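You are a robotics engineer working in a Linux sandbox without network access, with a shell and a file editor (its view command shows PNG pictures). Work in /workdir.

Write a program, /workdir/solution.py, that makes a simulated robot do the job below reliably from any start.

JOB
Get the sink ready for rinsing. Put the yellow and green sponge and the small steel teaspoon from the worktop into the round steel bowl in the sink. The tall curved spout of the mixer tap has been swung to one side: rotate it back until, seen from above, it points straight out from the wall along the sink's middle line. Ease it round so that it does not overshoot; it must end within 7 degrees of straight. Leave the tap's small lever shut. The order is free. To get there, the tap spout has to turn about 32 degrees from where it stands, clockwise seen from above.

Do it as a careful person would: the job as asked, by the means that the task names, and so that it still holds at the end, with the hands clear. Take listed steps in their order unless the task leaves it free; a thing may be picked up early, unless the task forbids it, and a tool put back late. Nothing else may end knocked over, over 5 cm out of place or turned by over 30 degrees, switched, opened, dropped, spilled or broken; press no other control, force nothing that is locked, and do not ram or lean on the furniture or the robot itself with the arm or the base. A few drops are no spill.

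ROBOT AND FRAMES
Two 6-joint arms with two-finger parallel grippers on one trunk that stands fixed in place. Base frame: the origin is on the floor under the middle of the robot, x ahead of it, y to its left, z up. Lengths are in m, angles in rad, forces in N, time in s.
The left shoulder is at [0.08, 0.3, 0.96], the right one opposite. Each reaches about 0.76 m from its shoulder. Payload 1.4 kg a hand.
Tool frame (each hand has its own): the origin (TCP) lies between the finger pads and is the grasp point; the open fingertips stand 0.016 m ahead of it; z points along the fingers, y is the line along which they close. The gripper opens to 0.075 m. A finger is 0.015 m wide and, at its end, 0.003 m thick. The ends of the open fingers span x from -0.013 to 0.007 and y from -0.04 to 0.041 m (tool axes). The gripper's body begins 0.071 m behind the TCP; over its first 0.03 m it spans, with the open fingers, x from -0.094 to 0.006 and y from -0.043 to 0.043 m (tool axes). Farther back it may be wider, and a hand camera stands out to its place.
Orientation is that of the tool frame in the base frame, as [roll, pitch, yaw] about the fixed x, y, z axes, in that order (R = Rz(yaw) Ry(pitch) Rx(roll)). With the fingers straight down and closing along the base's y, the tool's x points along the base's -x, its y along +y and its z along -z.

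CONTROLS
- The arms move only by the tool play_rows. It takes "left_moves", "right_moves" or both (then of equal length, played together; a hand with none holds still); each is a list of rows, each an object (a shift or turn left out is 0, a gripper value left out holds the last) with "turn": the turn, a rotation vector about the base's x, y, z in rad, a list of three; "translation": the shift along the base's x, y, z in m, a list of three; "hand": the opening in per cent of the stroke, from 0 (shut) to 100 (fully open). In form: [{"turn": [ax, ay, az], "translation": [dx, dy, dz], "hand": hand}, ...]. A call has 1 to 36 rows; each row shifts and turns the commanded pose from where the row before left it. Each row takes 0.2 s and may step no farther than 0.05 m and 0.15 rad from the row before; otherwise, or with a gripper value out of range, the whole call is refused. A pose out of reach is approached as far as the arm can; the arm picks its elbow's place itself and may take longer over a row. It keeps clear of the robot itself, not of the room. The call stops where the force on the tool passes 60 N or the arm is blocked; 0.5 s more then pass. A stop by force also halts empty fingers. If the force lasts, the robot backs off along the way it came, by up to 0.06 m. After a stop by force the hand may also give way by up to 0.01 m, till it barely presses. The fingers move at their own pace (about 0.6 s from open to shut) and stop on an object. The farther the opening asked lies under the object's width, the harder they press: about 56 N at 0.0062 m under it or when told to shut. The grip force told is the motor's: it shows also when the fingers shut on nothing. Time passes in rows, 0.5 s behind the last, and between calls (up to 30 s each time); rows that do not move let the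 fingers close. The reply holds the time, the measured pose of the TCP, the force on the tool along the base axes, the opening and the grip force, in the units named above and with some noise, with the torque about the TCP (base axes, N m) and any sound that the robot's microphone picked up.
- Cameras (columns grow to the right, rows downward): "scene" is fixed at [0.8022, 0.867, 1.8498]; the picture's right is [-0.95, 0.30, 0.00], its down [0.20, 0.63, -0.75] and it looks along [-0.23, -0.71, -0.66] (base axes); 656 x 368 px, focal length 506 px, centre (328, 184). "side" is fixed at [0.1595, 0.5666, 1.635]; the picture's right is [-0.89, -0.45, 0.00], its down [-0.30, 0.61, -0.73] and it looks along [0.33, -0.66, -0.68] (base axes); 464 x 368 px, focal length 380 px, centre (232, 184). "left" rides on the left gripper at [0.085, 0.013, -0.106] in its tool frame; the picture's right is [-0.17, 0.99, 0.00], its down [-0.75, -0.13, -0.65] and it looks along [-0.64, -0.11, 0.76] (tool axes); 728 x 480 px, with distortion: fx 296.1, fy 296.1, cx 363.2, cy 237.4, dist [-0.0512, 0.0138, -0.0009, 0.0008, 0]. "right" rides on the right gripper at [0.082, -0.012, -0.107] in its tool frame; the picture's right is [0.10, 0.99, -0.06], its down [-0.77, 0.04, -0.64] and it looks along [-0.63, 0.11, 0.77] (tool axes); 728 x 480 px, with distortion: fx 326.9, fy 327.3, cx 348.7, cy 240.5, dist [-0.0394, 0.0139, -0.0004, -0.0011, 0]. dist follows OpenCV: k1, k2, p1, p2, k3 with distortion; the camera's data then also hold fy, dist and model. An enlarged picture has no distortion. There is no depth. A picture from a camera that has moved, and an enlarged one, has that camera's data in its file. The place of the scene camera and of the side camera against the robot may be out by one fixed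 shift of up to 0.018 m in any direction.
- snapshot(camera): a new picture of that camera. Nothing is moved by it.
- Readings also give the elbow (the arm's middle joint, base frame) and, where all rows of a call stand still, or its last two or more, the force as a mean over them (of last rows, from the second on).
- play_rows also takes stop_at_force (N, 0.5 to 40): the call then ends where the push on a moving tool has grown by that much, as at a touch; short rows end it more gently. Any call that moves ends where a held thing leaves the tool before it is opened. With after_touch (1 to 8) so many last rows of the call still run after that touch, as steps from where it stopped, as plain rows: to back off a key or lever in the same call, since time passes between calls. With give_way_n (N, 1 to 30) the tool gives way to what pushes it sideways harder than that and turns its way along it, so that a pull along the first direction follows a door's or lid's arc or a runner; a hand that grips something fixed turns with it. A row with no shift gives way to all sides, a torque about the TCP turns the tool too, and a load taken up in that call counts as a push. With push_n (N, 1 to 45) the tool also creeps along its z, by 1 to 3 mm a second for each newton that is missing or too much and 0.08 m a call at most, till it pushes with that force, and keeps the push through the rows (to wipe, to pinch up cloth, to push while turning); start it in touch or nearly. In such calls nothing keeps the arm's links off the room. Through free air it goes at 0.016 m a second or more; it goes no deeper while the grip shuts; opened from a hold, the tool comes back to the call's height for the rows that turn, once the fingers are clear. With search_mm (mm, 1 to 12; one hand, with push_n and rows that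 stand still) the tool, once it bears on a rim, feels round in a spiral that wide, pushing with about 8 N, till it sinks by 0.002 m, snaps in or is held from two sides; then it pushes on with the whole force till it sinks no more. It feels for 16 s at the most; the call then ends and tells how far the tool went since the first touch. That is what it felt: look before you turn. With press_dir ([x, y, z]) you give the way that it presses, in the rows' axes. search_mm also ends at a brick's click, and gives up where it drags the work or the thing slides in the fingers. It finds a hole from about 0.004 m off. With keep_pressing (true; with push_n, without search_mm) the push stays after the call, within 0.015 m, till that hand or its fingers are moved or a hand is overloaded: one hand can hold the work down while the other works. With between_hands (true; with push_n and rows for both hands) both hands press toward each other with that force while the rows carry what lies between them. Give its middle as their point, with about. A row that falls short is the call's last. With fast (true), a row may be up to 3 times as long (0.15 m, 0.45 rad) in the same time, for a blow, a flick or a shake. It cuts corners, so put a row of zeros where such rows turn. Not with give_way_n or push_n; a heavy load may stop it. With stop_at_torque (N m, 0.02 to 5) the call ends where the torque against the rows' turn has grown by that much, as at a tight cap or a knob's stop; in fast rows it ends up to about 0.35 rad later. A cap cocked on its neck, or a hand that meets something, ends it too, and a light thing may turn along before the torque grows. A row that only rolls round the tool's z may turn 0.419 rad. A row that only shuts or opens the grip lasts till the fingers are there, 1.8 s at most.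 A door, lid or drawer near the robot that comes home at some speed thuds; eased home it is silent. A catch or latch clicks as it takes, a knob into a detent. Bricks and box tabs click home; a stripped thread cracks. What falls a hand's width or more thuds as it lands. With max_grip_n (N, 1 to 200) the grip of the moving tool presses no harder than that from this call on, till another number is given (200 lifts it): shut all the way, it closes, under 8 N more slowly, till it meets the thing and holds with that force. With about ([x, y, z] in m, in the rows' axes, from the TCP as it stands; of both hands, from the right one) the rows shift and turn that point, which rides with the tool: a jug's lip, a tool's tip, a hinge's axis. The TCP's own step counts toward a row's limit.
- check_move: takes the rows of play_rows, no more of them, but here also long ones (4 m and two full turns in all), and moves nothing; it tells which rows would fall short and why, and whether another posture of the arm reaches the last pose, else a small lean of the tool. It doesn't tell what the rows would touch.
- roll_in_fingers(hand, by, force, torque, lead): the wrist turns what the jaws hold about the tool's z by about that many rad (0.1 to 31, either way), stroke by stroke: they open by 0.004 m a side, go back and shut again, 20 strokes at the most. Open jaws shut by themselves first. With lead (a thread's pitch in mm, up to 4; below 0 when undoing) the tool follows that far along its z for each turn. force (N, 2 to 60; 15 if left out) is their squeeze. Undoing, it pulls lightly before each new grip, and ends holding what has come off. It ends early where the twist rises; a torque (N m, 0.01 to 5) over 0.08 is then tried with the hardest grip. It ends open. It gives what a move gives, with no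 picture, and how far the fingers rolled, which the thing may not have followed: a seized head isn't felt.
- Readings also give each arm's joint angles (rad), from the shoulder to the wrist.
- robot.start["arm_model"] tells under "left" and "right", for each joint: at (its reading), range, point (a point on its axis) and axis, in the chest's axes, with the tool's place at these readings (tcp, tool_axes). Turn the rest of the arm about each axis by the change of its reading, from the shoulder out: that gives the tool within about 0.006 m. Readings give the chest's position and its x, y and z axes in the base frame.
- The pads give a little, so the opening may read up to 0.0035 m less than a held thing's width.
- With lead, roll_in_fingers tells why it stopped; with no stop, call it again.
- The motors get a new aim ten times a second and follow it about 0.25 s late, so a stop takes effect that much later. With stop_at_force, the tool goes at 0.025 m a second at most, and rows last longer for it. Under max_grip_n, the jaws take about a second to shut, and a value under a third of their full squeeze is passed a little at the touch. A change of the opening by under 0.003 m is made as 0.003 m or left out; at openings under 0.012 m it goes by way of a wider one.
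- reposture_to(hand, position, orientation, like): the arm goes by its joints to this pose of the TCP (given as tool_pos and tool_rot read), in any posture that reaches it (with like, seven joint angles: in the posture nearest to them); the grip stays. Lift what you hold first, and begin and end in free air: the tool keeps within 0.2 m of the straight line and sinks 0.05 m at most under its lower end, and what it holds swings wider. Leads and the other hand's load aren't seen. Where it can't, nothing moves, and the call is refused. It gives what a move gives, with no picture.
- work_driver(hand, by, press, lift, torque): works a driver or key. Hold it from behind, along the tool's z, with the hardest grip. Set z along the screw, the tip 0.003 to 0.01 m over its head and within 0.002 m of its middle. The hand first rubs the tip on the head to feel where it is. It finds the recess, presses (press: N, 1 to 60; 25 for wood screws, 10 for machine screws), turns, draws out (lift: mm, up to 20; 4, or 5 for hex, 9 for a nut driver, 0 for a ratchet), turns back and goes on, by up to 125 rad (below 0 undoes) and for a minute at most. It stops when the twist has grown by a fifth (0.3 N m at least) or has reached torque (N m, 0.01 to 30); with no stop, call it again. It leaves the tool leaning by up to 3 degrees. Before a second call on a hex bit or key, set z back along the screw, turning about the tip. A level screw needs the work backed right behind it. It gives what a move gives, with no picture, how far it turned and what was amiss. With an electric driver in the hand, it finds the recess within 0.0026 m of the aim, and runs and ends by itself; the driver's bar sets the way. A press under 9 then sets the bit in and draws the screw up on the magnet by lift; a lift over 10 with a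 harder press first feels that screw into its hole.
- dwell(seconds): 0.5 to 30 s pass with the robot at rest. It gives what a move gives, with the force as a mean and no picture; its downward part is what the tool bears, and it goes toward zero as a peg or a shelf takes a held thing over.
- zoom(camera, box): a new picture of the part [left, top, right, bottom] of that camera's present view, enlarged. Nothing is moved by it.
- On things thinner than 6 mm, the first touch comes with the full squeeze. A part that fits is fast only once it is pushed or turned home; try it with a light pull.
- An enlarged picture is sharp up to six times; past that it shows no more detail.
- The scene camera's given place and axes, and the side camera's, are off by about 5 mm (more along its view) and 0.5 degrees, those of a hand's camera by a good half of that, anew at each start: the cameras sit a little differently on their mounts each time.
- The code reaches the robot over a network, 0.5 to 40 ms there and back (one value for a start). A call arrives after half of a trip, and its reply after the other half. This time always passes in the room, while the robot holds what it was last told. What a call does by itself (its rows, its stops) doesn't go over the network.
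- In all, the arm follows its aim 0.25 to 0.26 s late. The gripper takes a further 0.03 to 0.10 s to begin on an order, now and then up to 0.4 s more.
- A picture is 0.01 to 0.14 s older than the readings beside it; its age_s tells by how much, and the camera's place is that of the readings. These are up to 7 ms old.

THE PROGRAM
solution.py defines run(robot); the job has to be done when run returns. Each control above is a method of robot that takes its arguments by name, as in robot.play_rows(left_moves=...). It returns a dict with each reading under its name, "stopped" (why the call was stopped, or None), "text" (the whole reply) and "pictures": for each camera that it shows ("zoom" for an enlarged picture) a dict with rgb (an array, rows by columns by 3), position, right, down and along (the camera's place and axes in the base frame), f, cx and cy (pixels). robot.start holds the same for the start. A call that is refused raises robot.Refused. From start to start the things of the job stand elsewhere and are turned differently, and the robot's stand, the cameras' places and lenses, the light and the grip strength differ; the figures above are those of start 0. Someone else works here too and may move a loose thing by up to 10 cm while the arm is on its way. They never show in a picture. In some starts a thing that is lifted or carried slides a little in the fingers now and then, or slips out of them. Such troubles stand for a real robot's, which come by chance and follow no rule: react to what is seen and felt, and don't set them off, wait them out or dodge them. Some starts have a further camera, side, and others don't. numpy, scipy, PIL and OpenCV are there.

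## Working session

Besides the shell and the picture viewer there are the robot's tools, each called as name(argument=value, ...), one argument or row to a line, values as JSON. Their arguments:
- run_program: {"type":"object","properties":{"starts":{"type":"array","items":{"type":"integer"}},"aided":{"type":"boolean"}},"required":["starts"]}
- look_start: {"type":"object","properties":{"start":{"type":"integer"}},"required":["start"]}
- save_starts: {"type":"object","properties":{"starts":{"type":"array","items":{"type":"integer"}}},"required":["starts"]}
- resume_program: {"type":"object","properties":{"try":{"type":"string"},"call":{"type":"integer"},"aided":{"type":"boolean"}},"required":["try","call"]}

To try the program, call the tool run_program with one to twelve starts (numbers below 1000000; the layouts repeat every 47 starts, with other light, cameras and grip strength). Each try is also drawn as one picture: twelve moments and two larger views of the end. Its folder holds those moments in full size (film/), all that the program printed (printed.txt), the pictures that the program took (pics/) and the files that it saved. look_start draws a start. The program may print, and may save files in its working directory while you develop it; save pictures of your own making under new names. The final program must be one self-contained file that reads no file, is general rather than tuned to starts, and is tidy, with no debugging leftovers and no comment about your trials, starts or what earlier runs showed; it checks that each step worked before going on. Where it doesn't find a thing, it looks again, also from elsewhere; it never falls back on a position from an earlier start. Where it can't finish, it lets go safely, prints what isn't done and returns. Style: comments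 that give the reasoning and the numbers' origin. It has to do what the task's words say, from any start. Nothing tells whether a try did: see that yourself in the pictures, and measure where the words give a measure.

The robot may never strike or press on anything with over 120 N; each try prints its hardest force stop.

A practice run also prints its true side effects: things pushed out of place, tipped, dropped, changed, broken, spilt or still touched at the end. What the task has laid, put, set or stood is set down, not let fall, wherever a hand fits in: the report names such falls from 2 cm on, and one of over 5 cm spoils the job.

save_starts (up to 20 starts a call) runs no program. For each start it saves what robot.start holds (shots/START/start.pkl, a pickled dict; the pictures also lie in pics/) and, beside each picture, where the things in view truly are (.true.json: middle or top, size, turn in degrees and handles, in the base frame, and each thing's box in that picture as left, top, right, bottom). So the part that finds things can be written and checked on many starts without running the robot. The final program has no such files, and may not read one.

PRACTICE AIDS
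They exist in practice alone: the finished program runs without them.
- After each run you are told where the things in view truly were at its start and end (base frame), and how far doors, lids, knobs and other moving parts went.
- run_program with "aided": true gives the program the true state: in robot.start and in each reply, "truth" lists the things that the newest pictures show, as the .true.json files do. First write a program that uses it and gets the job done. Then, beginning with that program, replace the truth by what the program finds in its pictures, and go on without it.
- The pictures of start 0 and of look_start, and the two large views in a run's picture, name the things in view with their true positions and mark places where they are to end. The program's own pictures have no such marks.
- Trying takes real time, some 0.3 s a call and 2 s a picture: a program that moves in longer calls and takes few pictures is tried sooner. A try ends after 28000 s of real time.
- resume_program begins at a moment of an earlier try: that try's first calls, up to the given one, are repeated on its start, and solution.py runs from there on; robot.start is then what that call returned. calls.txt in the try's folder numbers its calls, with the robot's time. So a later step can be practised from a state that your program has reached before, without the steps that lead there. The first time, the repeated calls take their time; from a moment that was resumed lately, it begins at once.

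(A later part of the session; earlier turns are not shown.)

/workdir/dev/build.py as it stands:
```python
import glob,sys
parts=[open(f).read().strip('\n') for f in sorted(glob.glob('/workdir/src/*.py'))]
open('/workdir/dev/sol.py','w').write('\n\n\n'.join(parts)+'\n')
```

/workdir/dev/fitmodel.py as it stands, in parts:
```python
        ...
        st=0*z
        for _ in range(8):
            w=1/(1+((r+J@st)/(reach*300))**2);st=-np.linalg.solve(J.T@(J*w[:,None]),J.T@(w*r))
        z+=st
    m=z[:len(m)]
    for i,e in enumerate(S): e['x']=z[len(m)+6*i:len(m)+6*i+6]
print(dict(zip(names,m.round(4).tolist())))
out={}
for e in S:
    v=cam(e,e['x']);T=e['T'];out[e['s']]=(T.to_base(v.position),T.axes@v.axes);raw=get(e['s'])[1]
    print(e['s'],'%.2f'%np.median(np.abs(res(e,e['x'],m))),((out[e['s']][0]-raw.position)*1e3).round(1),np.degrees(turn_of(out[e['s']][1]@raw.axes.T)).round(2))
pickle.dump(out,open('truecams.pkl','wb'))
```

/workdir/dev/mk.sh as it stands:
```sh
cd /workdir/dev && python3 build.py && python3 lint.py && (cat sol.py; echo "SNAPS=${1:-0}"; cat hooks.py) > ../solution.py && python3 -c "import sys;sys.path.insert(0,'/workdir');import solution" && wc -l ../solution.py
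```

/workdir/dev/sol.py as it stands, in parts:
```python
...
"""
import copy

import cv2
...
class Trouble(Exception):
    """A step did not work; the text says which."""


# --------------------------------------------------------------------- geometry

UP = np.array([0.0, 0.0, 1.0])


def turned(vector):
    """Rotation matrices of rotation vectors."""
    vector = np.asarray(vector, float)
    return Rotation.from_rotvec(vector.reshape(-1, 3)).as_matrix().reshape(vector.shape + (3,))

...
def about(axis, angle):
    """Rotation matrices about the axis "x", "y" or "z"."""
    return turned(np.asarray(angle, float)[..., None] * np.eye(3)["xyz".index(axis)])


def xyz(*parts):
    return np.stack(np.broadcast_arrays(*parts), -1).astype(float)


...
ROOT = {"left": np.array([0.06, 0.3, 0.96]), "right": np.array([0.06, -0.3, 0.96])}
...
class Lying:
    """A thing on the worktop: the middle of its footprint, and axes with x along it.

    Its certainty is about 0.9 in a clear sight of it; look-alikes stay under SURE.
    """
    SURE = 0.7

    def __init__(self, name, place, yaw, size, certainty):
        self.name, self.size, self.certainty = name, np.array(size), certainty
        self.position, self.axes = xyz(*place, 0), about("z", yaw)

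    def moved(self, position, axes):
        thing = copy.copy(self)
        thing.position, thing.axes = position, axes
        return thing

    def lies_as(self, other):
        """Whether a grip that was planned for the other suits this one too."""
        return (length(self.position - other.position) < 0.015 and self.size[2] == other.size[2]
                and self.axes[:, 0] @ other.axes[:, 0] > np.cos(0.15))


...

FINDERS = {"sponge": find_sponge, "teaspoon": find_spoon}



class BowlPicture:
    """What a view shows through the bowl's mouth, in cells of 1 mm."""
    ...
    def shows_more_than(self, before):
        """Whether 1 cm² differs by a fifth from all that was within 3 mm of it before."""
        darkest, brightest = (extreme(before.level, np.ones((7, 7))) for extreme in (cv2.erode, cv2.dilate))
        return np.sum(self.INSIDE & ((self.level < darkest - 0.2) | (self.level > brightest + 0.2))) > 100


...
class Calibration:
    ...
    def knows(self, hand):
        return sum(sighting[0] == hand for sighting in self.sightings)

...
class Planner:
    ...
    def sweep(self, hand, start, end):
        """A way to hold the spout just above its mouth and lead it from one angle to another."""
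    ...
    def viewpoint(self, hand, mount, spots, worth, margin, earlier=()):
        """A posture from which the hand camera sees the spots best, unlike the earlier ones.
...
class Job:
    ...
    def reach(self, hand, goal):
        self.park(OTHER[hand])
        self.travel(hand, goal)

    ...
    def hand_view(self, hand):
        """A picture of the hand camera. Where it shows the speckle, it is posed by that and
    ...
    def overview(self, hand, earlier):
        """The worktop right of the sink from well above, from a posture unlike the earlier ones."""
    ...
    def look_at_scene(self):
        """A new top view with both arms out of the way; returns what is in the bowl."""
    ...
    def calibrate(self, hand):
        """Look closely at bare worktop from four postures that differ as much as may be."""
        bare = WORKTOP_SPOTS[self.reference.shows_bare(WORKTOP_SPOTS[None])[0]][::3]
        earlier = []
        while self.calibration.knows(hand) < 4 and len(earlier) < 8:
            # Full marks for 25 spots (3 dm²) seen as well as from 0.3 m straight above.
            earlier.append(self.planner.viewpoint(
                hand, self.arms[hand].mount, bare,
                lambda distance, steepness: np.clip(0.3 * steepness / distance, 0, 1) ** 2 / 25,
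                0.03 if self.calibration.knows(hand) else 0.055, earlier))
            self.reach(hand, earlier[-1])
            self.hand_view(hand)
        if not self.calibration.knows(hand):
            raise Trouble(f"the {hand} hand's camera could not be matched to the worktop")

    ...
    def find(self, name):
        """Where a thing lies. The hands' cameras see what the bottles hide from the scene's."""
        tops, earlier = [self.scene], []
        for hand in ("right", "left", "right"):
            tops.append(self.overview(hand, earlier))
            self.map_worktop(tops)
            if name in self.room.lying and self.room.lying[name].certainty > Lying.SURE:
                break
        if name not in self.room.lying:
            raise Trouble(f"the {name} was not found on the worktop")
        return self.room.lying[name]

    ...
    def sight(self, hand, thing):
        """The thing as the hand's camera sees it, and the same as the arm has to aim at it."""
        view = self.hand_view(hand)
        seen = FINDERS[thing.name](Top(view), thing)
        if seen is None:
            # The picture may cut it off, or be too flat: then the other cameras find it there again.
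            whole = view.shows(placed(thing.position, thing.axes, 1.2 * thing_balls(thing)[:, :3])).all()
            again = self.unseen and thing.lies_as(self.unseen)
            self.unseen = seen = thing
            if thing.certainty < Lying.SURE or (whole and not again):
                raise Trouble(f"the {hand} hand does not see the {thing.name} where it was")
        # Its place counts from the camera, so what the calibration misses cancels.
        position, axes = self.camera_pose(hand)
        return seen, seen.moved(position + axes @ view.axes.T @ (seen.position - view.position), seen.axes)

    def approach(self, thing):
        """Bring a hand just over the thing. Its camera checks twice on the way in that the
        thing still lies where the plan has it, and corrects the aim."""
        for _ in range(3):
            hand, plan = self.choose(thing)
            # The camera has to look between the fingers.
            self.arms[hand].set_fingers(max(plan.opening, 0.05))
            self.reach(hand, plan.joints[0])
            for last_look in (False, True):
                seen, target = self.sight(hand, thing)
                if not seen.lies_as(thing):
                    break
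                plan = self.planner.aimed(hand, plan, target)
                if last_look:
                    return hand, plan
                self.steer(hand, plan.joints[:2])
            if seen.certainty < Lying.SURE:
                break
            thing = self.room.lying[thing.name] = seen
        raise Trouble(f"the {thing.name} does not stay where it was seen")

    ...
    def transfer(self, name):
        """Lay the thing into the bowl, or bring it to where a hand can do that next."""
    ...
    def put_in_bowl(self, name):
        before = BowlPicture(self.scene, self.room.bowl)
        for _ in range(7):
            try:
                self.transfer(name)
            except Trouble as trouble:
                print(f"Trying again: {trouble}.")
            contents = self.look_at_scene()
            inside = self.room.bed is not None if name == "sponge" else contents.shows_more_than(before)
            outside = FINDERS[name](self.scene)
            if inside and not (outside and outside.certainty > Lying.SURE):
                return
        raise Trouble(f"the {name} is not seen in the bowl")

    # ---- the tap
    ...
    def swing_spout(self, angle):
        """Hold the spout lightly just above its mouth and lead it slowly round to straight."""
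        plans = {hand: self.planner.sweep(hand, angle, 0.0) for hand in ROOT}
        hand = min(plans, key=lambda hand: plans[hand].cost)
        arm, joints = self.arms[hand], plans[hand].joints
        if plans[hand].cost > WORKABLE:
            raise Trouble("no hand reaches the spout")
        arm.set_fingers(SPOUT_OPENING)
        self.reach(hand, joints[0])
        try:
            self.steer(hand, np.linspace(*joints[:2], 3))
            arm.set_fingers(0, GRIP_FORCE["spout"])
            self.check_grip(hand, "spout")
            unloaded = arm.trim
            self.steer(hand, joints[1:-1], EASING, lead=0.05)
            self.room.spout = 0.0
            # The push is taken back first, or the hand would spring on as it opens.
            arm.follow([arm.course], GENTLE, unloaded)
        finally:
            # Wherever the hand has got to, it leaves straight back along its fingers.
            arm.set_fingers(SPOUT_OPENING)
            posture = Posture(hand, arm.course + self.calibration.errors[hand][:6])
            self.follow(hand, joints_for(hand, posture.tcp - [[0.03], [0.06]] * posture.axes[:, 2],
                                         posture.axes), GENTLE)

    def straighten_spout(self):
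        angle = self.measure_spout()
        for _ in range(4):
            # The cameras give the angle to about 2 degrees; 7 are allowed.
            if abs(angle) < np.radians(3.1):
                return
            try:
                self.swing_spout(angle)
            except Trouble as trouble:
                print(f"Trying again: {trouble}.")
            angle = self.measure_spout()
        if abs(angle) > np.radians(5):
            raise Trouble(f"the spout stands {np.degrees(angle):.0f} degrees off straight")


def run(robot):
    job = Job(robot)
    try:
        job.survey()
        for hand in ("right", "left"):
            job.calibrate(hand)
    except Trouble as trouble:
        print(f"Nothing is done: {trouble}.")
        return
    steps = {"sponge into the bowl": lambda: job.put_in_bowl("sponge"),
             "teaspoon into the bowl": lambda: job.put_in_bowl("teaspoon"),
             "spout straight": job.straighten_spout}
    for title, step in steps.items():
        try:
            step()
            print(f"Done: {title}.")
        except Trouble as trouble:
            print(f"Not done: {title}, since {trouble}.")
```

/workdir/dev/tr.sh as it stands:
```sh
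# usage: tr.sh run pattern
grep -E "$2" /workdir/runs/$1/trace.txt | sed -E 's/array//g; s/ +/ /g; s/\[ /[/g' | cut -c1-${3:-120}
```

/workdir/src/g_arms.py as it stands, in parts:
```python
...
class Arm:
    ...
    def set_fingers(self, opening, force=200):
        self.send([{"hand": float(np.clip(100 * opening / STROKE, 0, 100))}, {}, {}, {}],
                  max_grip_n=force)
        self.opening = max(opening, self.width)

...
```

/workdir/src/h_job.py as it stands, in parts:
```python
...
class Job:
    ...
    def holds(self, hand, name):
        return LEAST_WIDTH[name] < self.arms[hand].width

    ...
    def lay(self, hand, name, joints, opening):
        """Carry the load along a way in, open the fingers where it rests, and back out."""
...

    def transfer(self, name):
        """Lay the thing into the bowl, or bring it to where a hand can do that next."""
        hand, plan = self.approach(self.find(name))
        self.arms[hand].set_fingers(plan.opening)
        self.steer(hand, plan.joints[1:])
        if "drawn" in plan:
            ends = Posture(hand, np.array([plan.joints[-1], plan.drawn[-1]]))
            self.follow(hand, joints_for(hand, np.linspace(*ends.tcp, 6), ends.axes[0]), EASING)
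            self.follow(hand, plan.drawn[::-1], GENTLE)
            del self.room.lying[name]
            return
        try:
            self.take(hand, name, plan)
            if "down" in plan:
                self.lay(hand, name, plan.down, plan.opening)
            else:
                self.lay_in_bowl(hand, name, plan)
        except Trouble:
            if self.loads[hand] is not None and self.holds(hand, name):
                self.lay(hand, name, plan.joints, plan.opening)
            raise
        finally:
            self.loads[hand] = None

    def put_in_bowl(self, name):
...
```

```bash
cd /workdir && python - <<'E'
p='src/a_geometry.py'; s=open(p).read()
s=s.replace('import copy\n','import contextlib\nimport copy\n')
s=s.replace('''    """A step did not work; the text says which."""

''','''    """A step did not work; the text says which."""


@contextlib.contextmanager
def attempt():
    """For a step that may fail, since its caller looks at the outcome and tries again."""
    try:
        yield
    except Trouble as trouble:
        print(f"Setback: {trouble}.")

''',1)
open(p,'w').write(s)

p='src/h_job.py'; s=open(p).read()
def rep(a,b):
    global s
    assert s.count(a)==1,(s.count(a),a)
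    s=s.replace(a,b)
rep('''        while self.calibration.knows(hand) < 4 and len(earlier) < 8:
            # Full marks for 25 spots (3 dm²) seen as well as from 0.3 m straight above.
            earlier.append(self.planner.viewpoint(
                hand, self.arms[hand].mount, bare,
                lambda distance, steepness: np.clip(0.3 * steepness / distance, 0, 1) ** 2 / 25,
                0.03 if self.calibration.knows(hand) else 0.055, earlier))
            self.reach(hand, earlier[-1])
            self.hand_view(hand)
''','''        for _ in range(8):
            with attempt():
                # Full marks for 25 spots (3 dm²) seen as well as from 0.3 m straight above.
                earlier.append(self.planner.viewpoint(
                    hand, self.arms[hand].mount, bare,
                    lambda distance, steepness: np.clip(0.3 * steepness / distance, 0, 1) ** 2 / 25,
                    0.03 if self.calibration.knows(hand) else 0.055, earlier))
                self.reach(hand, earlier[-1])
                self.hand_view(hand)
            if self.calibration.knows(hand) == 4:
                return
''')
rep('''            tops.append(self.overview(hand, earlier))
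''','''            with attempt():
                tops.append(self.overview(hand, earlier))
''')
rep('''            try:
                self.transfer(name)
            except Trouble as trouble:
                print(f"Trying again: {trouble}.")
            contents = self.look_at_scene()
            inside = self.room.bed is not None if name == "sponge" else contents.shows_more_than(before)
            outside = FINDERS[name](self.scene)
            if inside and not (outside and outside.certainty > Lying.SURE):
                return
''','''            with attempt():
                self.transfer(name)
            added = self.look_at_scene().shows_more_than(before)
            inside = self.room.bed is not None if name == "sponge" else added
            outside = FINDERS[name](self.scene)
            if inside and name not in self.room.lying and not (outside and outside.sure):
                return
''')
rep('''self.room.lying[name].certainty > Lying.SURE''','self.room.lying[name].sure')
rep('if thing.certainty < Lying.SURE or','if not thing.sure or')
rep('if seen.certainty < Lying.SURE:','if not seen.sure:')
rep('''self.planner.sweep(hand, angle, 0.0) for hand in ROOT}''','''self.planner.sweep(hand, angle, goal) for hand in ROOT}''')
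rep('''round to straight."""
''','''round to straight."""
        # It ends within 1.5 degrees of the aim. Aimed that much short, it does not overshoot.
        goal = np.radians(1.5) * np.sign(angle)
''')
rep('self.room.spout = 0.0','self.room.spout = goal')
rep('np.radians(3.1)','np.radians(4.1)')
rep('''            try:
                self.swing_spout(angle)
            except Trouble as trouble:
                print(f"Trying again: {trouble}.")
''','''            with attempt():
                self.swing_spout(angle)
''')
s=s[:s.index('    steps = {"sponge into')]+'''    undone = {"sponge": None, "teaspoon": None, "spout": None}
    # The sponge comes first, as a soft bed for the spoon, and has a second turn in case the
    # spoon lay in its way. The spout comes last: once straight, it hangs over the bowl.
    for name in ("sponge", "teaspoon", "sponge", "spout"):
        try:
            if name == "spout":
                job.straighten_spout()
            elif name in undone:
                job.put_in_bowl(name)
            undone.pop(name, None)
        except Trouble as trouble:
            undone[name] = trouble
    for name, trouble in undone.items():
        print(f"Not done with the {name}: {trouble}.")
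    if not undone:
        print("Done: sponge and teaspoon lie in the bowl, and the spout stands "
              f"{abs(np.degrees(job.room.spout)):.1f} degrees off straight.")
'''
open(p,'w').write(s)

p='src/c_worktop.py'; s=open(p).read()
rep('''    """A thing on the worktop: the middle of its footprint, and axes with x along it.

    Its certainty is about 0.9 in a clear sight of it; look-alikes stay under SURE.
    """
    SURE = 0.7
''','''    """A thing on the worktop: the middle of its footprint, and axes with x along it."""
''')
rep('''        self.position, self.axes = xyz(*place, 0), about("z", yaw)
''','''        self.position, self.axes = xyz(*place, 0), about("z", yaw)
        # The certainty is about 0.9 in a clear sight of the thing; look-alikes stay under 0.7.
        self.sure = certainty > 0.7
''')
rep('find_spoon}\n\n\n\n','find_spoon}\n\n\n')
open(p,'w').write(s)
E
grep -n "SURE" src/*.py dev/*.py | grep -v "dev/sol.py"; bash dev/mk.sh 1
```

```text
undefined set() set() unused set() long [459, 783, 784, 1081, 1082, 1132, 1178, 1191, 1218, 1230, 1246, 1247]
1922 ../solution.py
```

```bash
cd /workdir && python - <<'E'
p='src/h_job.py'; s=open(p).read()
def rep(a,b):
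    global s
    assert s.count(a)==1,(s.count(a),a)
    s=s.replace(a,b)
rep('''        except Trouble:
            if self.loads[hand] is not None and self.holds(hand, name):
                self.lay(hand, name, plan.joints, plan.opening)
            raise
        finally:
            self.loads[hand] = None
''','''        except Trouble:
            self.put_back(hand, name, plan)
            raise
''')
rep('''    def transfer(self, name):
''','''    def put_back(self, hand, name, plan):
        """After a mishap, let go safely: what the hand still holds goes back to where it lay."""
        for _ in range(3):
            if self.loads[hand] is not None and self.holds(hand, name):
                with attempt():
                    self.lay(hand, name, plan.joints, plan.opening)
        self.arms[hand].set_fingers(plan.opening)
        self.loads[hand] = None

    def transfer(self, name):
''')
open(p,'w').write(s)
E
bash dev/mk.sh 1
```

```text
undefined set() set() unused set() long [459, 783, 784, 1081, 1082, 1132, 1178, 1191, 1218, 1230, 1246, 1247]
1928 ../solution.py
```

run_program(
  starts=[25,4,19,13,24,29,1,5],
  aided=true,
)

```text
start 25: the program ran to its end; ended at 634 s after 312 calls; force stops 0; side effects: none; picture: runs/015_start25/film.png
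truly, at the start (base frame, m): sponge middle [0.439, -0.168, 0.919]; steel mixing bowl middle [0.662, 0.2, 0.795], turned -96.0 degrees; teaspoon middle [0.528, -0.233, 0.91], turned -82.0 degrees; tap spout middle [0.864, 0.111, 1.175], turned to 32.0 degrees (shut 0.0, open 60.0); dish brush middle [0.477, -0.474, 0.923], turned -136.0 degrees; top drawer middle [0.604, -0.476, 0.771], slid to 0.0 (shut 0.0, open 0.475); spray bottle middle [0.693, -0.264, 1.038], turned -129.0 degrees; second drawer middle [0.604, -0.476, 0.628], slid to 0.0 (shut 0.0, open 0.475)
truly, at the end (base frame, m): sponge middle [0.657, 0.181, 0.76]; steel mixing bowl middle [0.66, 0.199, 0.795], turned -96.0 degrees; teaspoon middle [0.658, 0.182, 0.781], turned 53.0 degrees; tap spout middle [0.854, 0.149, 1.175], turned to 3.2 degrees (shut 0.0, open 60.0); dish brush middle [0.477, -0.474, 0.923], turned -136.0 degrees
truly, parts that move: tap spout turns from 0 (shut) to 60 (open) degrees: 32 at the start, 3.2 to 32 on the way, 3.2 at the end; top drawer slides from 0 (shut) to 475 (open) mm: 0 at the start, 0 to 0 on the way, 0 at the end; second drawer slides from 0 (shut) to 475 (open) mm: 0 at the start, 0 to 0 on the way, 0 at the end; spray bottle trigger turns from 0 (shut) to 20 (open) degrees: -0 at the start, -0 to -0 on the way, -0 at the end; kettle lid turns from 0 (shut) to 82 (open) degrees: -0 at the start, -0 to -0 on the way, -0 at the end; washing-up liquid pump slides from 0 (shut) to 13 (open) mm: -0 at the start, -0 to -0 on the way, -0 at the end; kettle switch turns from 0 (shut) to 14 (open) degrees: 0 at the start, 0 to 0 on the way, 0 at the end; tap lever turns from 0 (shut) to 40 (open) degrees: 0 at the start, 0 to 0 on the way, 0 at the end
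Done: sponge and teaspoon lie in the bowl, and the spout stands 3.0 degrees off straight.

start 4: the program ran to its end; ended at 591 s after 301 calls; force stops 0; side effects: none; picture: runs/015_start4/film.png
truly, at the start (base frame, m): sponge middle [0.537, -0.089, 0.905]; steel mixing bowl middle [0.673, 0.204, 0.784], turned 93.0 degrees; teaspoon middle [0.638, -0.226, 0.896], turned 32.0 degrees; tap spout middle [0.844, 0.204, 1.154], turned to 32.0 degrees (shut 0.0, open 60.0); dish brush middle [0.5, -0.504, 0.907], turned -77.0 degrees; top drawer middle [0.668, -0.395, 0.761], slid to 0.0 (shut 0.0, open 0.462)
truly, at the end (base frame, m): sponge middle [0.667, 0.207, 0.744]; steel mixing bowl middle [0.673, 0.204, 0.784], turned 93.0 degrees; teaspoon middle [0.669, 0.242, 0.756], turned -16.0 degrees; tap spout middle [0.829, 0.241, 1.154], turned to 2.1 degrees (shut 0.0, open 60.0); dish brush middle [0.5, -0.504, 0.907], turned -77.0 degrees
truly, parts that move: tap spout turns from 0 (shut) to 60 (open) degrees: 32 at the start, 2 to 33.7 on the way, 2.1 at the end; top drawer slides from 0 (shut) to 462 (open) mm: 0 at the start, 0 to 0 on the way, 0 at the end; spray bottle trigger turns from 0 (shut) to 20 (open) degrees: -0 at the start, -0 to -0 on the way, -0 at the end; kettle switch turns from 0 (shut) to 14 (open) degrees: 0 at the start, 0 to 0 on the way, 0 at the end; washing-up liquid pump slides from 0 (shut) to 13 (open) mm: -0 at the start, -0 to -0 on the way, -0 at the end; kettle lid turns from 0 (shut) to 82 (open) degrees: -0 at the start, -0 to -0 on the way, -0 at the end; second drawer slides from 0 (shut) to 462 (open) mm: 0 at the start, 0 to 0 on the way, 0 at the end; tap lever turns from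 0 (shut) to 40 (open) degrees: 0 at the start, 0 to 0 on the way, 0 at the end
Setback: the left hand does not see the sponge where it was.
Done: sponge and teaspoon lie in the bowl, and the spout stands 2.5 degrees off straight.

start 19: the program ran to its end; ended at 509 s after 239 calls; force stops 0; side effects: none; picture: runs/015_start19/film.png
truly, at the start (base frame, m): sponge middle [0.45, -0.086, 0.937]; steel mixing bowl middle [0.612, 0.289, 0.811], turned 56.0 degrees; teaspoon middle [0.558, -0.274, 0.928], turned -21.0 degrees; tap spout middle [0.817, 0.241, 1.199], turned to 32.0 degrees (shut 0.0, open 60.0); dish brush middle [0.486, -0.519, 0.94], turned -44.0 degrees; top drawer middle [0.613, -0.382, 0.787], slid to 0.0 (shut 0.0, open 0.485); kettle switch middle [0.677, -0.461, 0.96], turned to 0.0 degrees (shut 0.0, open 14.0); second drawer middle [0.613, -0.382, 0.64], slid to 0.0 (shut 0.0, open 0.485)
truly, at the end (base frame, m): sponge middle [0.583, 0.269, 0.782]; steel mixing bowl middle [0.609, 0.289, 0.811], turned 54.0 degrees; teaspoon middle [0.64, 0.272, 0.774], turned 93.0 degrees; tap spout middle [0.803, 0.277, 1.199], turned to 3.7 degrees (shut 0.0, open 60.0); dish brush middle [0.486, -0.519, 0.94], turned -44.0 degrees
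truly, parts that move: tap spout turns from 0 (shut) to 60 (open) degrees: 32 at the start, 3.7 to 33.5 on the way, 3.7 at the end; top drawer slides from 0 (shut) to 485 (open) mm: 0 at the start, 0 to 0 on the way, 0 at the end; kettle switch turns from 0 (shut) to 14 (open) degrees: 0 at the start, 0 to 0 on the way, 0 at the end; second drawer slides from 0 (shut) to 485 (open) mm: 0 at the start, 0 to 0 on the way, 0 at the end; spray bottle trigger turns from 0 (shut) to 20 (open) degrees: -0 at the start, -0 to -0 on the way, -0 at the end; washing-up liquid pump slides from 0 (shut) to 13 (open) mm: -0 at the start, -0 to -0 on the way, -0 at the end; kettle lid turns from 0 (shut) to 82 (open) degrees: -0 at the start, -0 to -0 on the way, -0 at the end; tap lever turns from 0 (shut) to 40 (open) degrees: 0 at the start, 0 to 0 on the way, 0 at the end
Done: sponge and teaspoon lie in the bowl, and the spout stands 4.0 degrees off straight.

start 13: the program ran to its end; ended at 537 s after 294 calls; force stops 0; side effects: none; picture: runs/015_start13/film.png
truly, at the start (base frame, m): sponge middle [0.412, -0.246, 0.92]; steel mixing bowl middle [0.68, 0.122, 0.799], turned -43.0 degrees; teaspoon middle [0.539, -0.336, 0.911], turned -144.0 degrees; tap spout middle [0.835, 0.075, 1.172], turned to 32.0 degrees (shut 0.0, open 60.0); dish brush middle [0.349, -0.575, 0.924], turned -93.0 degrees; kettle switch middle [0.584, -0.568, 0.942], turned to 0.0 degrees (shut 0.0, open 14.0); top drawer middle [0.536, -0.482, 0.775], slid to 0.0 (shut 0.0, open 0.467); kettle base plug middle [0.518, -0.769, 1.072], turned 173.0 degrees; kettle base cord middle [0.57, -0.711, 0.936]
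truly, at the end (base frame, m): sponge middle [0.674, 0.128, 0.757]; steel mixing bowl middle [0.675, 0.125, 0.799], turned -42.0 degrees; teaspoon middle [0.669, 0.142, 0.777], turned 124.0 degrees; tap spout middle [0.828, 0.115, 1.172], turned to 1.0 degrees (shut 0.0, open 60.0); dish brush middle [0.349, -0.575, 0.924], turned -93.0 degrees; top drawer middle [0.536, -0.482, 0.775], slid to 0.0 (shut 0.0, open 0.467); spray bottle trigger middle [0.665, -0.292, 1.126], turned to -0.0 degrees (shut 0.0, open 20.0)
truly, parts that move: tap spout turns from 0 (shut) to 60 (open) degrees: 32 at the start, -2.6 to 32.6 on the way, 1 at the end; kettle switch turns from 0 (shut) to 14 (open) degrees: 0 at the start, 0 to 0 on the way, 0 at the end; top drawer slides from 0 (shut) to 467 (open) mm: 0 at the start, 0 to 0 on the way, 0 at the end; spray bottle trigger turns from 0 (shut) to 20 (open) degrees: -0 at the start, -0 to -0 on the way, -0 at the end; kettle lid turns from 0 (shut) to 82 (open) degrees: -0 at the start, -0 to -0 on the way, -0 at the end; washing-up liquid pump slides from 0 (shut) to 13 (open) mm: -0 at the start, -0 to -0 on the way, -0 at the end; tap lever turns from 0 (shut) to 40 (open) degrees: 0 at the start, 0 to 0 on the way, 0 at the end; left sink cupboard door turns from 0 (shut) to 94 (open) degrees: 0 at the start, 0 to 0 on the way, 0 at the end
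Done: sponge and teaspoon lie in the bowl, and the spout stands 1.5 degrees off straight.

start 24: the program ran to its end; ended at 483 s after 261 calls; force stops 0; side effects: none; picture: runs/015_start24/film.png
truly, at the start (base frame, m): sponge middle [0.39, -0.205, 0.952]; steel mixing bowl middle [0.705, 0.099, 0.825], turned -93.0 degrees; teaspoon middle [0.557, -0.288, 0.943], turned -92.0 degrees; tap spout middle [0.836, 0.085, 1.216], turned to 32.0 degrees (shut 0.0, open 60.0); dish brush middle [0.365, -0.555, 0.955], turned -95.0 degrees; top drawer middle [0.554, -0.513, 0.8], slid to 0.0 (shut 0.0, open 0.489); kettle switch middle [0.608, -0.6, 0.975], turned to 0.0 degrees (shut 0.0, open 14.0); spray bottle middle [0.641, -0.275, 1.074], turned -131.0 degrees
truly, at the end (base frame, m): sponge middle [0.7, 0.103, 0.782]; steel mixing bowl middle [0.704, 0.1, 0.825], turned -93.0 degrees; teaspoon middle [0.72, 0.119, 0.804], turned -78.0 degrees; tap spout middle [0.827, 0.124, 1.216], turned to 2.8 degrees (shut 0.0, open 60.0); dish brush middle [0.365, -0.555, 0.955], turned -95.0 degrees; spray bottle middle [0.641, -0.275, 1.074], turned -131.0 degrees; top drawer middle [0.554, -0.513, 0.8], slid to 0.0 (shut 0.0, open 0.489)
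truly, parts that move: tap spout turns from 0 (shut) to 60 (open) degrees: 32 at the start, 2.8 to 32.4 on the way, 2.8 at the end; top drawer slides from 0 (shut) to 489 (open) mm: 0 at the start, 0 to 0 on the way, 0 at the end; kettle switch turns from 0 (shut) to 14 (open) degrees: 0 at the start, 0 to 0 on the way, 0 at the end; spray bottle trigger turns from 0 (shut) to 20 (open) degrees: -0 at the start, -0 to -0 on the way, -0 at the end; kettle lid turns from 0 (shut) to 82 (open) degrees: -0 at the start, -0 to -0 on the way, -0 at the end; second drawer slides from 0 (shut) to 489 (open) mm: 0 at the start, 0 to 0 on the way, 0 at the end; tap lever turns from 0 (shut) to 40 (open) degrees: 0 at the start, 0 to 0 on the way, 0 at the end; washing-up liquid pump slides from 0 (shut) to 13 (open) mm: -0 at the start, -0 to -0 on the way, -0 at the end
Done: sponge and teaspoon lie in the bowl, and the spout stands 3.5 degrees off straight.

start 29: the program ran to its end; ended at 562 s after 299 calls; force stops 0; side effects: none; picture: runs/015_start29/film.png
truly, at the start (base frame, m): sponge middle [0.516, -0.116, 0.899]; steel mixing bowl middle [0.661, 0.291, 0.778], turned -52.0 degrees; teaspoon middle [0.647, -0.138, 0.89], turned -83.0 degrees; tap spout middle [0.833, 0.251, 1.148], turned to 32.0 degrees (shut 0.0, open 60.0); dish brush middle [0.565, -0.36, 0.902], turned -137.0 degrees; top drawer middle [0.673, -0.354, 0.755], slid to 0.0 (shut 0.0, open 0.463)
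truly, at the end (base frame, m): sponge middle [0.634, 0.301, 0.746]; steel mixing bowl middle [0.656, 0.29, 0.778], turned -49.0 degrees; teaspoon middle [0.634, 0.311, 0.768], turned -36.0 degrees; tap spout middle [0.817, 0.286, 1.148], turned to 2.9 degrees (shut 0.0, open 60.0); dish brush middle [0.565, -0.36, 0.902], turned -137.0 degrees
truly, parts that move: tap spout turns from 0 (shut) to 60 (open) degrees: 32 at the start, 2.9 to 32 on the way, 2.9 at the end; top drawer slides from 0 (shut) to 463 (open) mm: 0 at the start, 0 to 0 on the way, 0 at the end; spray bottle trigger turns from 0 (shut) to 20 (open) degrees: -0 at the start, -0 to -0 on the way, -0 at the end; washing-up liquid pump slides from 0 (shut) to 13 (open) mm: -0 at the start, -0 to -0 on the way, -0 at the end; kettle switch turns from 0 (shut) to 14 (open) degrees: 0 at the start, 0 to 0 on the way, 0 at the end; kettle lid turns from 0 (shut) to 82 (open) degrees: -0 at the start, -0 to -0 on the way, -0 at the end; second drawer slides from 0 (shut) to 463 (open) mm: 0 at the start, 0 to 0 on the way, 0 at the end; tap lever turns from 0 (shut) to 40 (open) degrees: 0 at the start, 0 to 0 on the way, 0 at the end
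Done: sponge and teaspoon lie in the bowl, and the spout stands 3.0 degrees off straight.

start 1: the program ran to its end; ended at 479 s after 240 calls; force stops 0; side effects: none; picture: runs/015_start1/film.png
truly, at the start (base frame, m): sponge middle [0.398, -0.211, 0.897]; steel mixing bowl middle [0.631, 0.263, 0.776], turned 121.0 degrees; teaspoon middle [0.568, -0.042, 0.888], turned 173.0 degrees; tap spout middle [0.822, 0.236, 1.147], turned to 32.0 degrees (shut 0.0, open 60.0); dish brush middle [0.441, -0.471, 0.9], turned -102.0 degrees; kettle base plug middle [0.551, -0.617, 1.047], turned 176.0 degrees; kettle switch middle [0.606, -0.414, 0.918], turned to 0.0 degrees (shut 0.0, open 14.0); kettle base cord middle [0.6, -0.556, 0.912]; top drawer middle [0.555, -0.331, 0.752], slid to 0.0 (shut 0.0, open 0.464)
truly, at the end (base frame, m): sponge middle [0.639, 0.26, 0.735]; steel mixing bowl middle [0.631, 0.263, 0.776], turned 121.0 degrees; teaspoon middle [0.638, 0.28, 0.754], turned 101.0 degrees; tap spout middle [0.813, 0.274, 1.147], turned to 2.5 degrees (shut 0.0, open 60.0); dish brush middle [0.441, -0.471, 0.9], turned -102.0 degrees; kettle switch middle [0.606, -0.414, 0.918], turned to 0.0 degrees (shut 0.0, open 14.0); top drawer middle [0.555, -0.331, 0.752], slid to 0.0 (shut 0.0, open 0.464); kettle base plug middle [0.551, -0.617, 1.047], turned 176.0 degrees
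truly, parts that move: tap spout turns from 0 (shut) to 60 (open) degrees: 32 at the start, 2.5 to 32.4 on the way, 2.5 at the end; kettle switch turns from 0 (shut) to 14 (open) degrees: 0 at the start, 0 to 0 on the way, 0 at the end; top drawer slides from 0 (shut) to 464 (open) mm: 0 at the start, 0 to 0 on the way, 0 at the end; kettle lid turns from 0 (shut) to 82 (open) degrees: -0 at the start, -0 to -0 on the way, -0 at the end; spray bottle trigger turns from 0 (shut) to 20 (open) degrees: -0 at the start, -0 to -0 on the way, -0 at the end; washing-up liquid pump slides from 0 (shut) to 13 (open) mm: -0 at the start, -0 to -0 on the way, -0 at the end; second drawer slides from 0 (shut) to 464 (open) mm: 0 at the start, 0 to 0 on the way, 0 at the end; tap lever turns from 0 (shut) to 40 (open) degrees: 0 at the start, 0 to 0 on the way, 0 at the end
Done: sponge and teaspoon lie in the bowl, and the spout stands 3.0 degrees off straight.

start 5: the program ran to its end; ended at 566 s after 266 calls; force stops 0; side effects: none; picture: runs/015_start5/film.png
truly, at the start (base frame, m): sponge middle [0.408, -0.126, 0.916]; steel mixing bowl middle [0.642, 0.276, 0.795], turned 149.0 degrees; teaspoon middle [0.578, -0.177, 0.907], turned 80.0 degrees; tap spout middle [0.827, 0.22, 1.167], turned to 32.0 degrees (shut 0.0, open 60.0); dish brush middle [0.468, -0.406, 0.919], turned -83.0 degrees; top drawer middle [0.632, -0.379, 0.771], slid to 0.0 (shut 0.0, open 0.466); plug middle [0.868, 0.457, 0.916], turned -82.0 degrees; tap lever middle [0.893, 0.206, 0.97], turned to 0.0 degrees (shut 0.0, open 40.0); second drawer middle [0.632, -0.379, 0.63], slid to 0.0 (shut 0.0, open 0.466); kettle switch middle [0.694, -0.455, 0.937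], turned to 0.0 degrees (shut 0.0, open 14.0)
truly, at the end (base frame, m): sponge middle [0.629, 0.283, 0.757]; steel mixing bowl middle [0.642, 0.276, 0.795], turned 149.0 degrees; teaspoon middle [0.622, 0.298, 0.781], turned -48.0 degrees; tap spout middle [0.814, 0.255, 1.167], turned to 3.4 degrees (shut 0.0, open 60.0); dish brush middle [0.468, -0.406, 0.919], turned -83.0 degrees
truly, parts that move: tap spout turns from 0 (shut) to 60 (open) degrees: 32 at the start, 3.4 to 32.8 on the way, 3.4 at the end; top drawer slides from 0 (shut) to 466 (open) mm: 0 at the start, 0 to 0 on the way, 0 at the end; tap lever turns from 0 (shut) to 40 (open) degrees: 0 at the start, 0 to 0 on the way, 0 at the end; second drawer slides from 0 (shut) to 466 (open) mm: 0 at the start, 0 to 0 on the way, 0 at the end; kettle switch turns from 0 (shut) to 14 (open) degrees: 0 at the start, 0 to 0 on the way, 0 at the end; spray bottle trigger turns from 0 (shut) to 20 (open) degrees: -0 at the start, -0 to -0 on the way, -0 at the end; kettle lid turns from 0 (shut) to 82 (open) degrees: -0 at the start, -0 to -0 on the way, -0 at the end; washing-up liquid pump slides from 0 (shut) to 13 (open) mm: -0 at the start, -0 to -0 on the way, -0 at the end
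Done: sponge and teaspoon lie in the bowl, and the spout stands 4.0 degrees off straight.
```

```bash
cd /workdir; grep -B2 -A22 "sweep right" runs/015_start13/trace.txt | sed -E 's/ +/ /g; s/\[ /[/g' | cut -c1-110; for s in 25 4 19 13 24 29 1 5; do echo "== $s"; bash dev/tr.sh 015_start$s "choose|TROUBLE|!!|fingers \w+ 0|release|real" 95; done
```

```text
 465 spout 32.0 -34.0/-0.01 32.0/0.34 32.0/0.54 true 32.0
 465 sweep left 0.1 [-21.4 13.6 102.4] [222. 3.5]
 465 sweep right 52.9 [-6.7 38.2 112.5] [222. -10.]
 479 fingers left 62 200 miss [0. -0.7 1.8] 0.4 F [0.8 -1. 1. ] w 61.6 0.0
 488 steer left [0. 0. 0.] miss [-5. -0.1 6.3] 0.6 F [-6.1 2.9 -0.2] w 61.6
 490 steer left [5. 0.1 -6.3] miss [0.1 0.5 0.5] 0.2 F [-7.1 4.1 -0.6] w 61.6
 493 steer left [4.9 -0.3 -6.9] miss [0.4 -0.6 -1.6] 0.5 F [-13.4 7.2 -2.2] w 61.6
 495 steer left [4.5 0.3 -5.3] miss [-0.4 1.1 2.9] 0.2 F [-7.6 4.5 -1.5] w 61.6
 499 fingers left 0 8 miss [1.3 2.1 1.2] 0.4 F [-5.8 1.6 0.1] w 22.6 10.8
 502 steer left [4.5 0.3 -5.3] miss [2.1 -4.4 1.1] 1.2 F [4.8 -3.7 0.3] w 22.6
 505 steer left [2.4 4.7 -6.4] miss [0.2 -5.2 0.8] 1.6 F [7.8 -6. 2.1] w 22.6
 508 steer left [2.2 9.9 -7.2] miss [-1.6 -7.1 -0.1] 1.5 F [3.2 -3.5 0.5] w 22.6
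 510 steer left [3.8 16.9 -7.1] miss [-1.4 -9.3 -0.5] 1.3 F [1.9 -4.3 0.3] w 22.6
 512 steer left [5.2 26.2 -6.6] miss [-2.3 -9.8 -1.2] 0.8 F [2. -7.2 1.5] w 22.6
 515 steer left [7.5 36. -5.4] miss [-2.7 -7.1 -1.6] 0.7 F [-3.6 -6.3 1.2] w 22.6
 517 steer left [10.2 43.1 -3.8] miss [-2.9 -3.6 -2. ] 0.5 F [-6. -7.7 1. ] w 22.6
 519 steer left [13.1 46.7 -1.7] miss [9.1 38.9 -1.5] 5.2 F [-0.5 -2.4 1.1] w 21.9
 521 steer left [4. 7.8 -0.2] miss [6. 20.4 -0.7] 3.2 F [6.9 -2.2 1.1] w 21.8
 523 steer left [-2. -12.6 0.5] miss [2.5 0.6 -0.2] 0.8 F [9.6 -1.2 1.3] w 22.0
 524 steer left [4.5 0.3 -5.3] miss [3.3 2.6 -1.3] 0.5 F [-4.5 3.7 0.8] w 22.0
 526 fingers left 62 200 miss [3.2 2.2 -1.2] 0.5 F [-2. 2.5 -0.4] w 62.0 0.0
 531 follow left 0.04 miss [3.3 -1.1 -8.4] 1.2 F [3.7 -1.4 -0.6] w 62.0
 537 spout 1.5 -36.0/0.18 1.5/0.62 2.0/0.52 true 1.0
 537 real 1226s
== 25
 117 choose sponge right relay 2.5 along 5 pitch 39 lean -1
 172 fingers right 0 8 miss [0.5 0.5 -0.3] 0.2 F [0.5 0. 1.8] w 51.0 5.5
 208 choose sponge left direct 2.4 along 23 pitch 38 lean 7
 252 fingers left 0 8 miss [2.3 -1.2 1.8] 0.8 F [-1.8 2.4 1.3] w 43.9 5.7
 255 release 2.7 fall 19 [-3.9 -17.3] [22.5 16. -75.9]
 297 choose teaspoon right relay 0.1 along -2 pitch -3 lean -4
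 360 fingers right 0 30 miss [-0.9 0.8 4.9] 0.7 F [-1.7 -0.2 -0.2] w 5.4 32.1
 399 choose teaspoon left direct 0.0 along -15 pitch 39 lean 4
 450 fingers left 0 30 miss [0.3 -1.3 1.7] 0.4 F [-3.7 2.5 -0.1] w 6.5 44.1
 454 release 0.0 fall 1 [-5.5 -7.1] [23.8 23.4 -83.4]
 527 fingers left 0 8 miss [1.2 1.9 0.7] 0.2 F [-6.6 1.2 -0.5] w 23.1 11.1
 601 fingers left 0 8 miss [1.3 1.2 0.6] 0.3 F [-1.7 -0.5 0.3] w 22.8 11.7
 634 real 1407s
== 4
 112 choose sponge left direct 3.3 along -25 pitch 55 lean -11
 146 TROUBLE the left hand does not see the sponge where it was
 159 choose sponge left direct 3.6 along -24 pitch 56 lean -12
 204 fingers left 0 8 miss [2.8 -2.1 -2.5] 0.7 F [2. -4.3 2.3] w 41.5 5.1
 208 release 1.9 fall 16 [-13.3 9.1] [25.8 -24.1 37.6]
 254 choose teaspoon right relay 0.1 along -10 pitch 41 lean -1
 315 fingers right 0 30 miss [1. 0.6 3.3] 0.4 F [-0.9 0.6 1. ] w 5.8 30.7
 355 choose teaspoon left direct 0.0 along -10 pitch 45 lean -3
 409 fingers left 0 30 miss [2.2 -0.3 3.7] 0.3 F [-5.1 3.8 0.3] w 5.8 33.5
 413 release 0.0 fall 0 [-1.4 25.7] [33.7 -12.5 39. ]
 485 fingers left 0 8 miss [1. 0.9 -1.6] 0.5 F [-8.4 3. -0.2] w 22.3 6.9
 556 fingers left 0 8 miss [1. 0.9 -0.2] 0.6 F [-4.2 0.3 0.6] w 21.6 6.5
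 591 real 1374s
== 19
 107 choose sponge left direct 2.1 along 24 pitch 36 lean -4
 152 fingers left 0 8 miss [1.7 -1.2 -0. ] 0.6 F [3. -1.6 2.8] w 51.9 5.1
 156 release 1.4 fall 12 [-19.9 -23.8] [11.6 12.3 -61.8]
 202 choose teaspoon right relay 0.2 along -1 pitch 37 lean 1
 245 choose teaspoon right relay 0.3 along -3 pitch 36 lean 0
 298 fingers right 0 30 miss [3.3 -2.4 4.6] 1.2 F [3.4 -0.2 4.3] w 5.9 27.7
 338 choose teaspoon left direct 0.0 along -9 pitch 32 lean 3
 389 fingers left 0 30 miss [1.1 -0.3 4.1] 0.8 F [-3.8 3. 0.3] w 6.2 51.8
 393 release 0.0 fall -0 [-9.5 -18.9] [17.8 20.2 -87.4]
 461 fingers left 0 8 miss [1. -0.8 0.2] 0.2 F [-3.7 1.9 -0.6] w 23.3 6.7
 509 real 1181s
== 13
 94 choose sponge right relay 2.5 along 7 pitch 22 lean -2
 147 fingers right 0 8 miss [0.9 -0.7 -2. ] 0.3 F [-2.4 -0.2 0.7] w 51.6 5.5
 182 choose sponge left direct 2.4 along 27 pitch 44 lean 8
 225 fingers left 0 8 miss [2. -0.7 -2.1] 0.7 F [-1.6 2.4 1.1] w 47.0 5.4
 230 release 1.3 fall 11 [-11.8 25. ] [25.5 -10.3 37. ]
 271 choose teaspoon right relay 0.3 along -0 pitch 38 lean -3
 330 fingers right 0 30 miss [0.7 -0.3 2.3] 0.6 F [-3.1 -0.2 -0.2] w 5.0 32.1
 377 choose teaspoon left direct 0.0 along 6 pitch 36 lean -6
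 429 fingers left 0 30 miss [1.8 -2.3 5.7] 1.2 F [-0.3 -1.4 2.3] w 4.7 31.3
 433 release 0.0 fall 0 [-20.4 24. ] [28.1 -11.8 42.4]
 499 fingers left 0 8 miss [1.3 2.1 1.2] 0.4 F [-5.8 1.6 0.1] w 22.6 10.8
 537 real 1226s
== 24
 103 choose sponge left direct 5.7 along 27 pitch 37 lean 9
 163 fingers left 0 8 miss [3. -1.4 -2.5] 0.7 F [1.2 -2. 1.3] w 26.2 5.2
 167 release 4.6 fall 24 [11.7 18.7] [40.9 2.6 74.4]
 210 choose teaspoon right relay 0.9 along -5 pitch -15 lean -17
 277 fingers right 0 30 miss [1.1 -1.2 3.2] 0.7 F [-5. -0.6 -0.3] w 5.8 29.8
 317 choose teaspoon left direct 0.2 along -18 pitch 36 lean 3
 367 fingers left 0 30 miss [-1.2 -0.9 3. ] 0.5 F [1.2 -1.7 4.2] w 6.8 52.1
 371 release 0.1 fall 4 [6.7 9.9] [40.8 -7.5 82.2]
 441 fingers left 0 8 miss [1. 1.8 -0.6] 0.2 F [-3.5 1.8 -0.5] w 23.8 6.7
 483 real 1111s
== 29
 116 choose sponge right relay 2.1 along 4 pitch 33 lean -2
 172 fingers right 0 8 miss [0.1 -0.1 -3.2] 0.3 F [-2. -0.5 -0.1] w 47.8 5.7
 213 choose sponge left direct 2.0 along 21 pitch 37 lean 9
 257 fingers left 0 8 miss [2.1 -1.3 -4.1] 0.4 F [-0.8 -1.1 0.7] w 45.4 5.3
 260 release 1.2 fall 12 [-16.5 13.4] [22.1 -4.8 42.9]
 302 choose teaspoon right relay 1.0 along 9 pitch 12 lean 26
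 364 fingers right 0 30 miss [2.3 -0.1 2.5] 0.5 F [1.6 1. 2.5] w 4.1 30.8
 400 choose teaspoon left direct 0.0 along -10 pitch 39 lean 1
 452 fingers left 0 30 miss [-0.2 -1.7 3.1] 0.5 F [-6.3 4.5 -0.7] w 5.7 33.8
 456 release 0.0 fall -0 [-13. 11.8] [27.5 -14.8 50.7]
 522 fingers left 0 8 miss [1.2 0.6 -1.4] 0.2 F [-3.5 0.7 -0.1] w 21.6 6.5
 562 real 1327s
== 1
 114 choose sponge right relay 0.9 along 3 pitch 15 lean 1
 170 fingers right 0 8 miss [-1.2 -0.1 -0.6] 0.4 F [0.4 0.1 1.4] w 51.3 5.1
 205 choose sponge left direct 0.7 along -15 pitch -6 lean -6
 250 fingers left 0 8 miss [1. -1.1 -3. ] 0.6 F [-0.8 1.4 0.2] w 51.0 5.7
 254 release 0.4 fall 7 [13.4 6.7] [14.6 -0. 114.3]
 304 choose teaspoon left direct 0.2 along 12 pitch 36 lean -6
 356 fingers left 0 30 miss [3.5 -2. 2.4] 0.8 F [-0.8 -0.2 1.8] w 5.4 30.3
 359 release 0.1 fall 1 [2.3 19. ] [20. -26.5 89.6]
 433 fingers left 0 8 miss [0.5 0.3 -0.7] 0.3 F [-7.4 1.8 0.8] w 22.1 6.7
 479 real 1164s
== 5
 104 choose sponge right relay 1.9 along 5 pitch 45 lean 2
 158 fingers right 0 8 miss [1.1 1.4 1.1] 0.8 F [-1.6 -1. 1.3] w 47.9 5.1
 196 choose sponge left direct 1.6 along 22 pitch 32 lean 6
 241 fingers left 0 8 miss [0.7 0.2 -3.7] 0.5 F [-2.2 1.6 -0.1] w 49.0 5.4
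 245 release 1.0 fall 10 [-21.3 16.7] [15.9 -8. 46.2]
 287 choose teaspoon right relay 0.1 along 1 pitch 41 lean -7
 351 fingers right 0 30 miss [1.3 -0.3 1.9] 0.5 F [-1.4 -0.8 1.5] w 5.8 30.1
 397 choose teaspoon left direct 0.0 along -10 pitch 40 lean -2
 449 fingers left 0 30 miss [3.6 -0.7 3.8] 1.0 F [-1. 0.5 0.9] w 6.1 56.1
 453 release 0.0 fall -0 [-13.1 13. ] [24.4 -19.4 52.6]
 520 fingers left 0 8 miss [0.6 1. 2. ] 0.7 F [-2.5 1.4 0. ] w 22.4 6.4
 566 real 1350s
```

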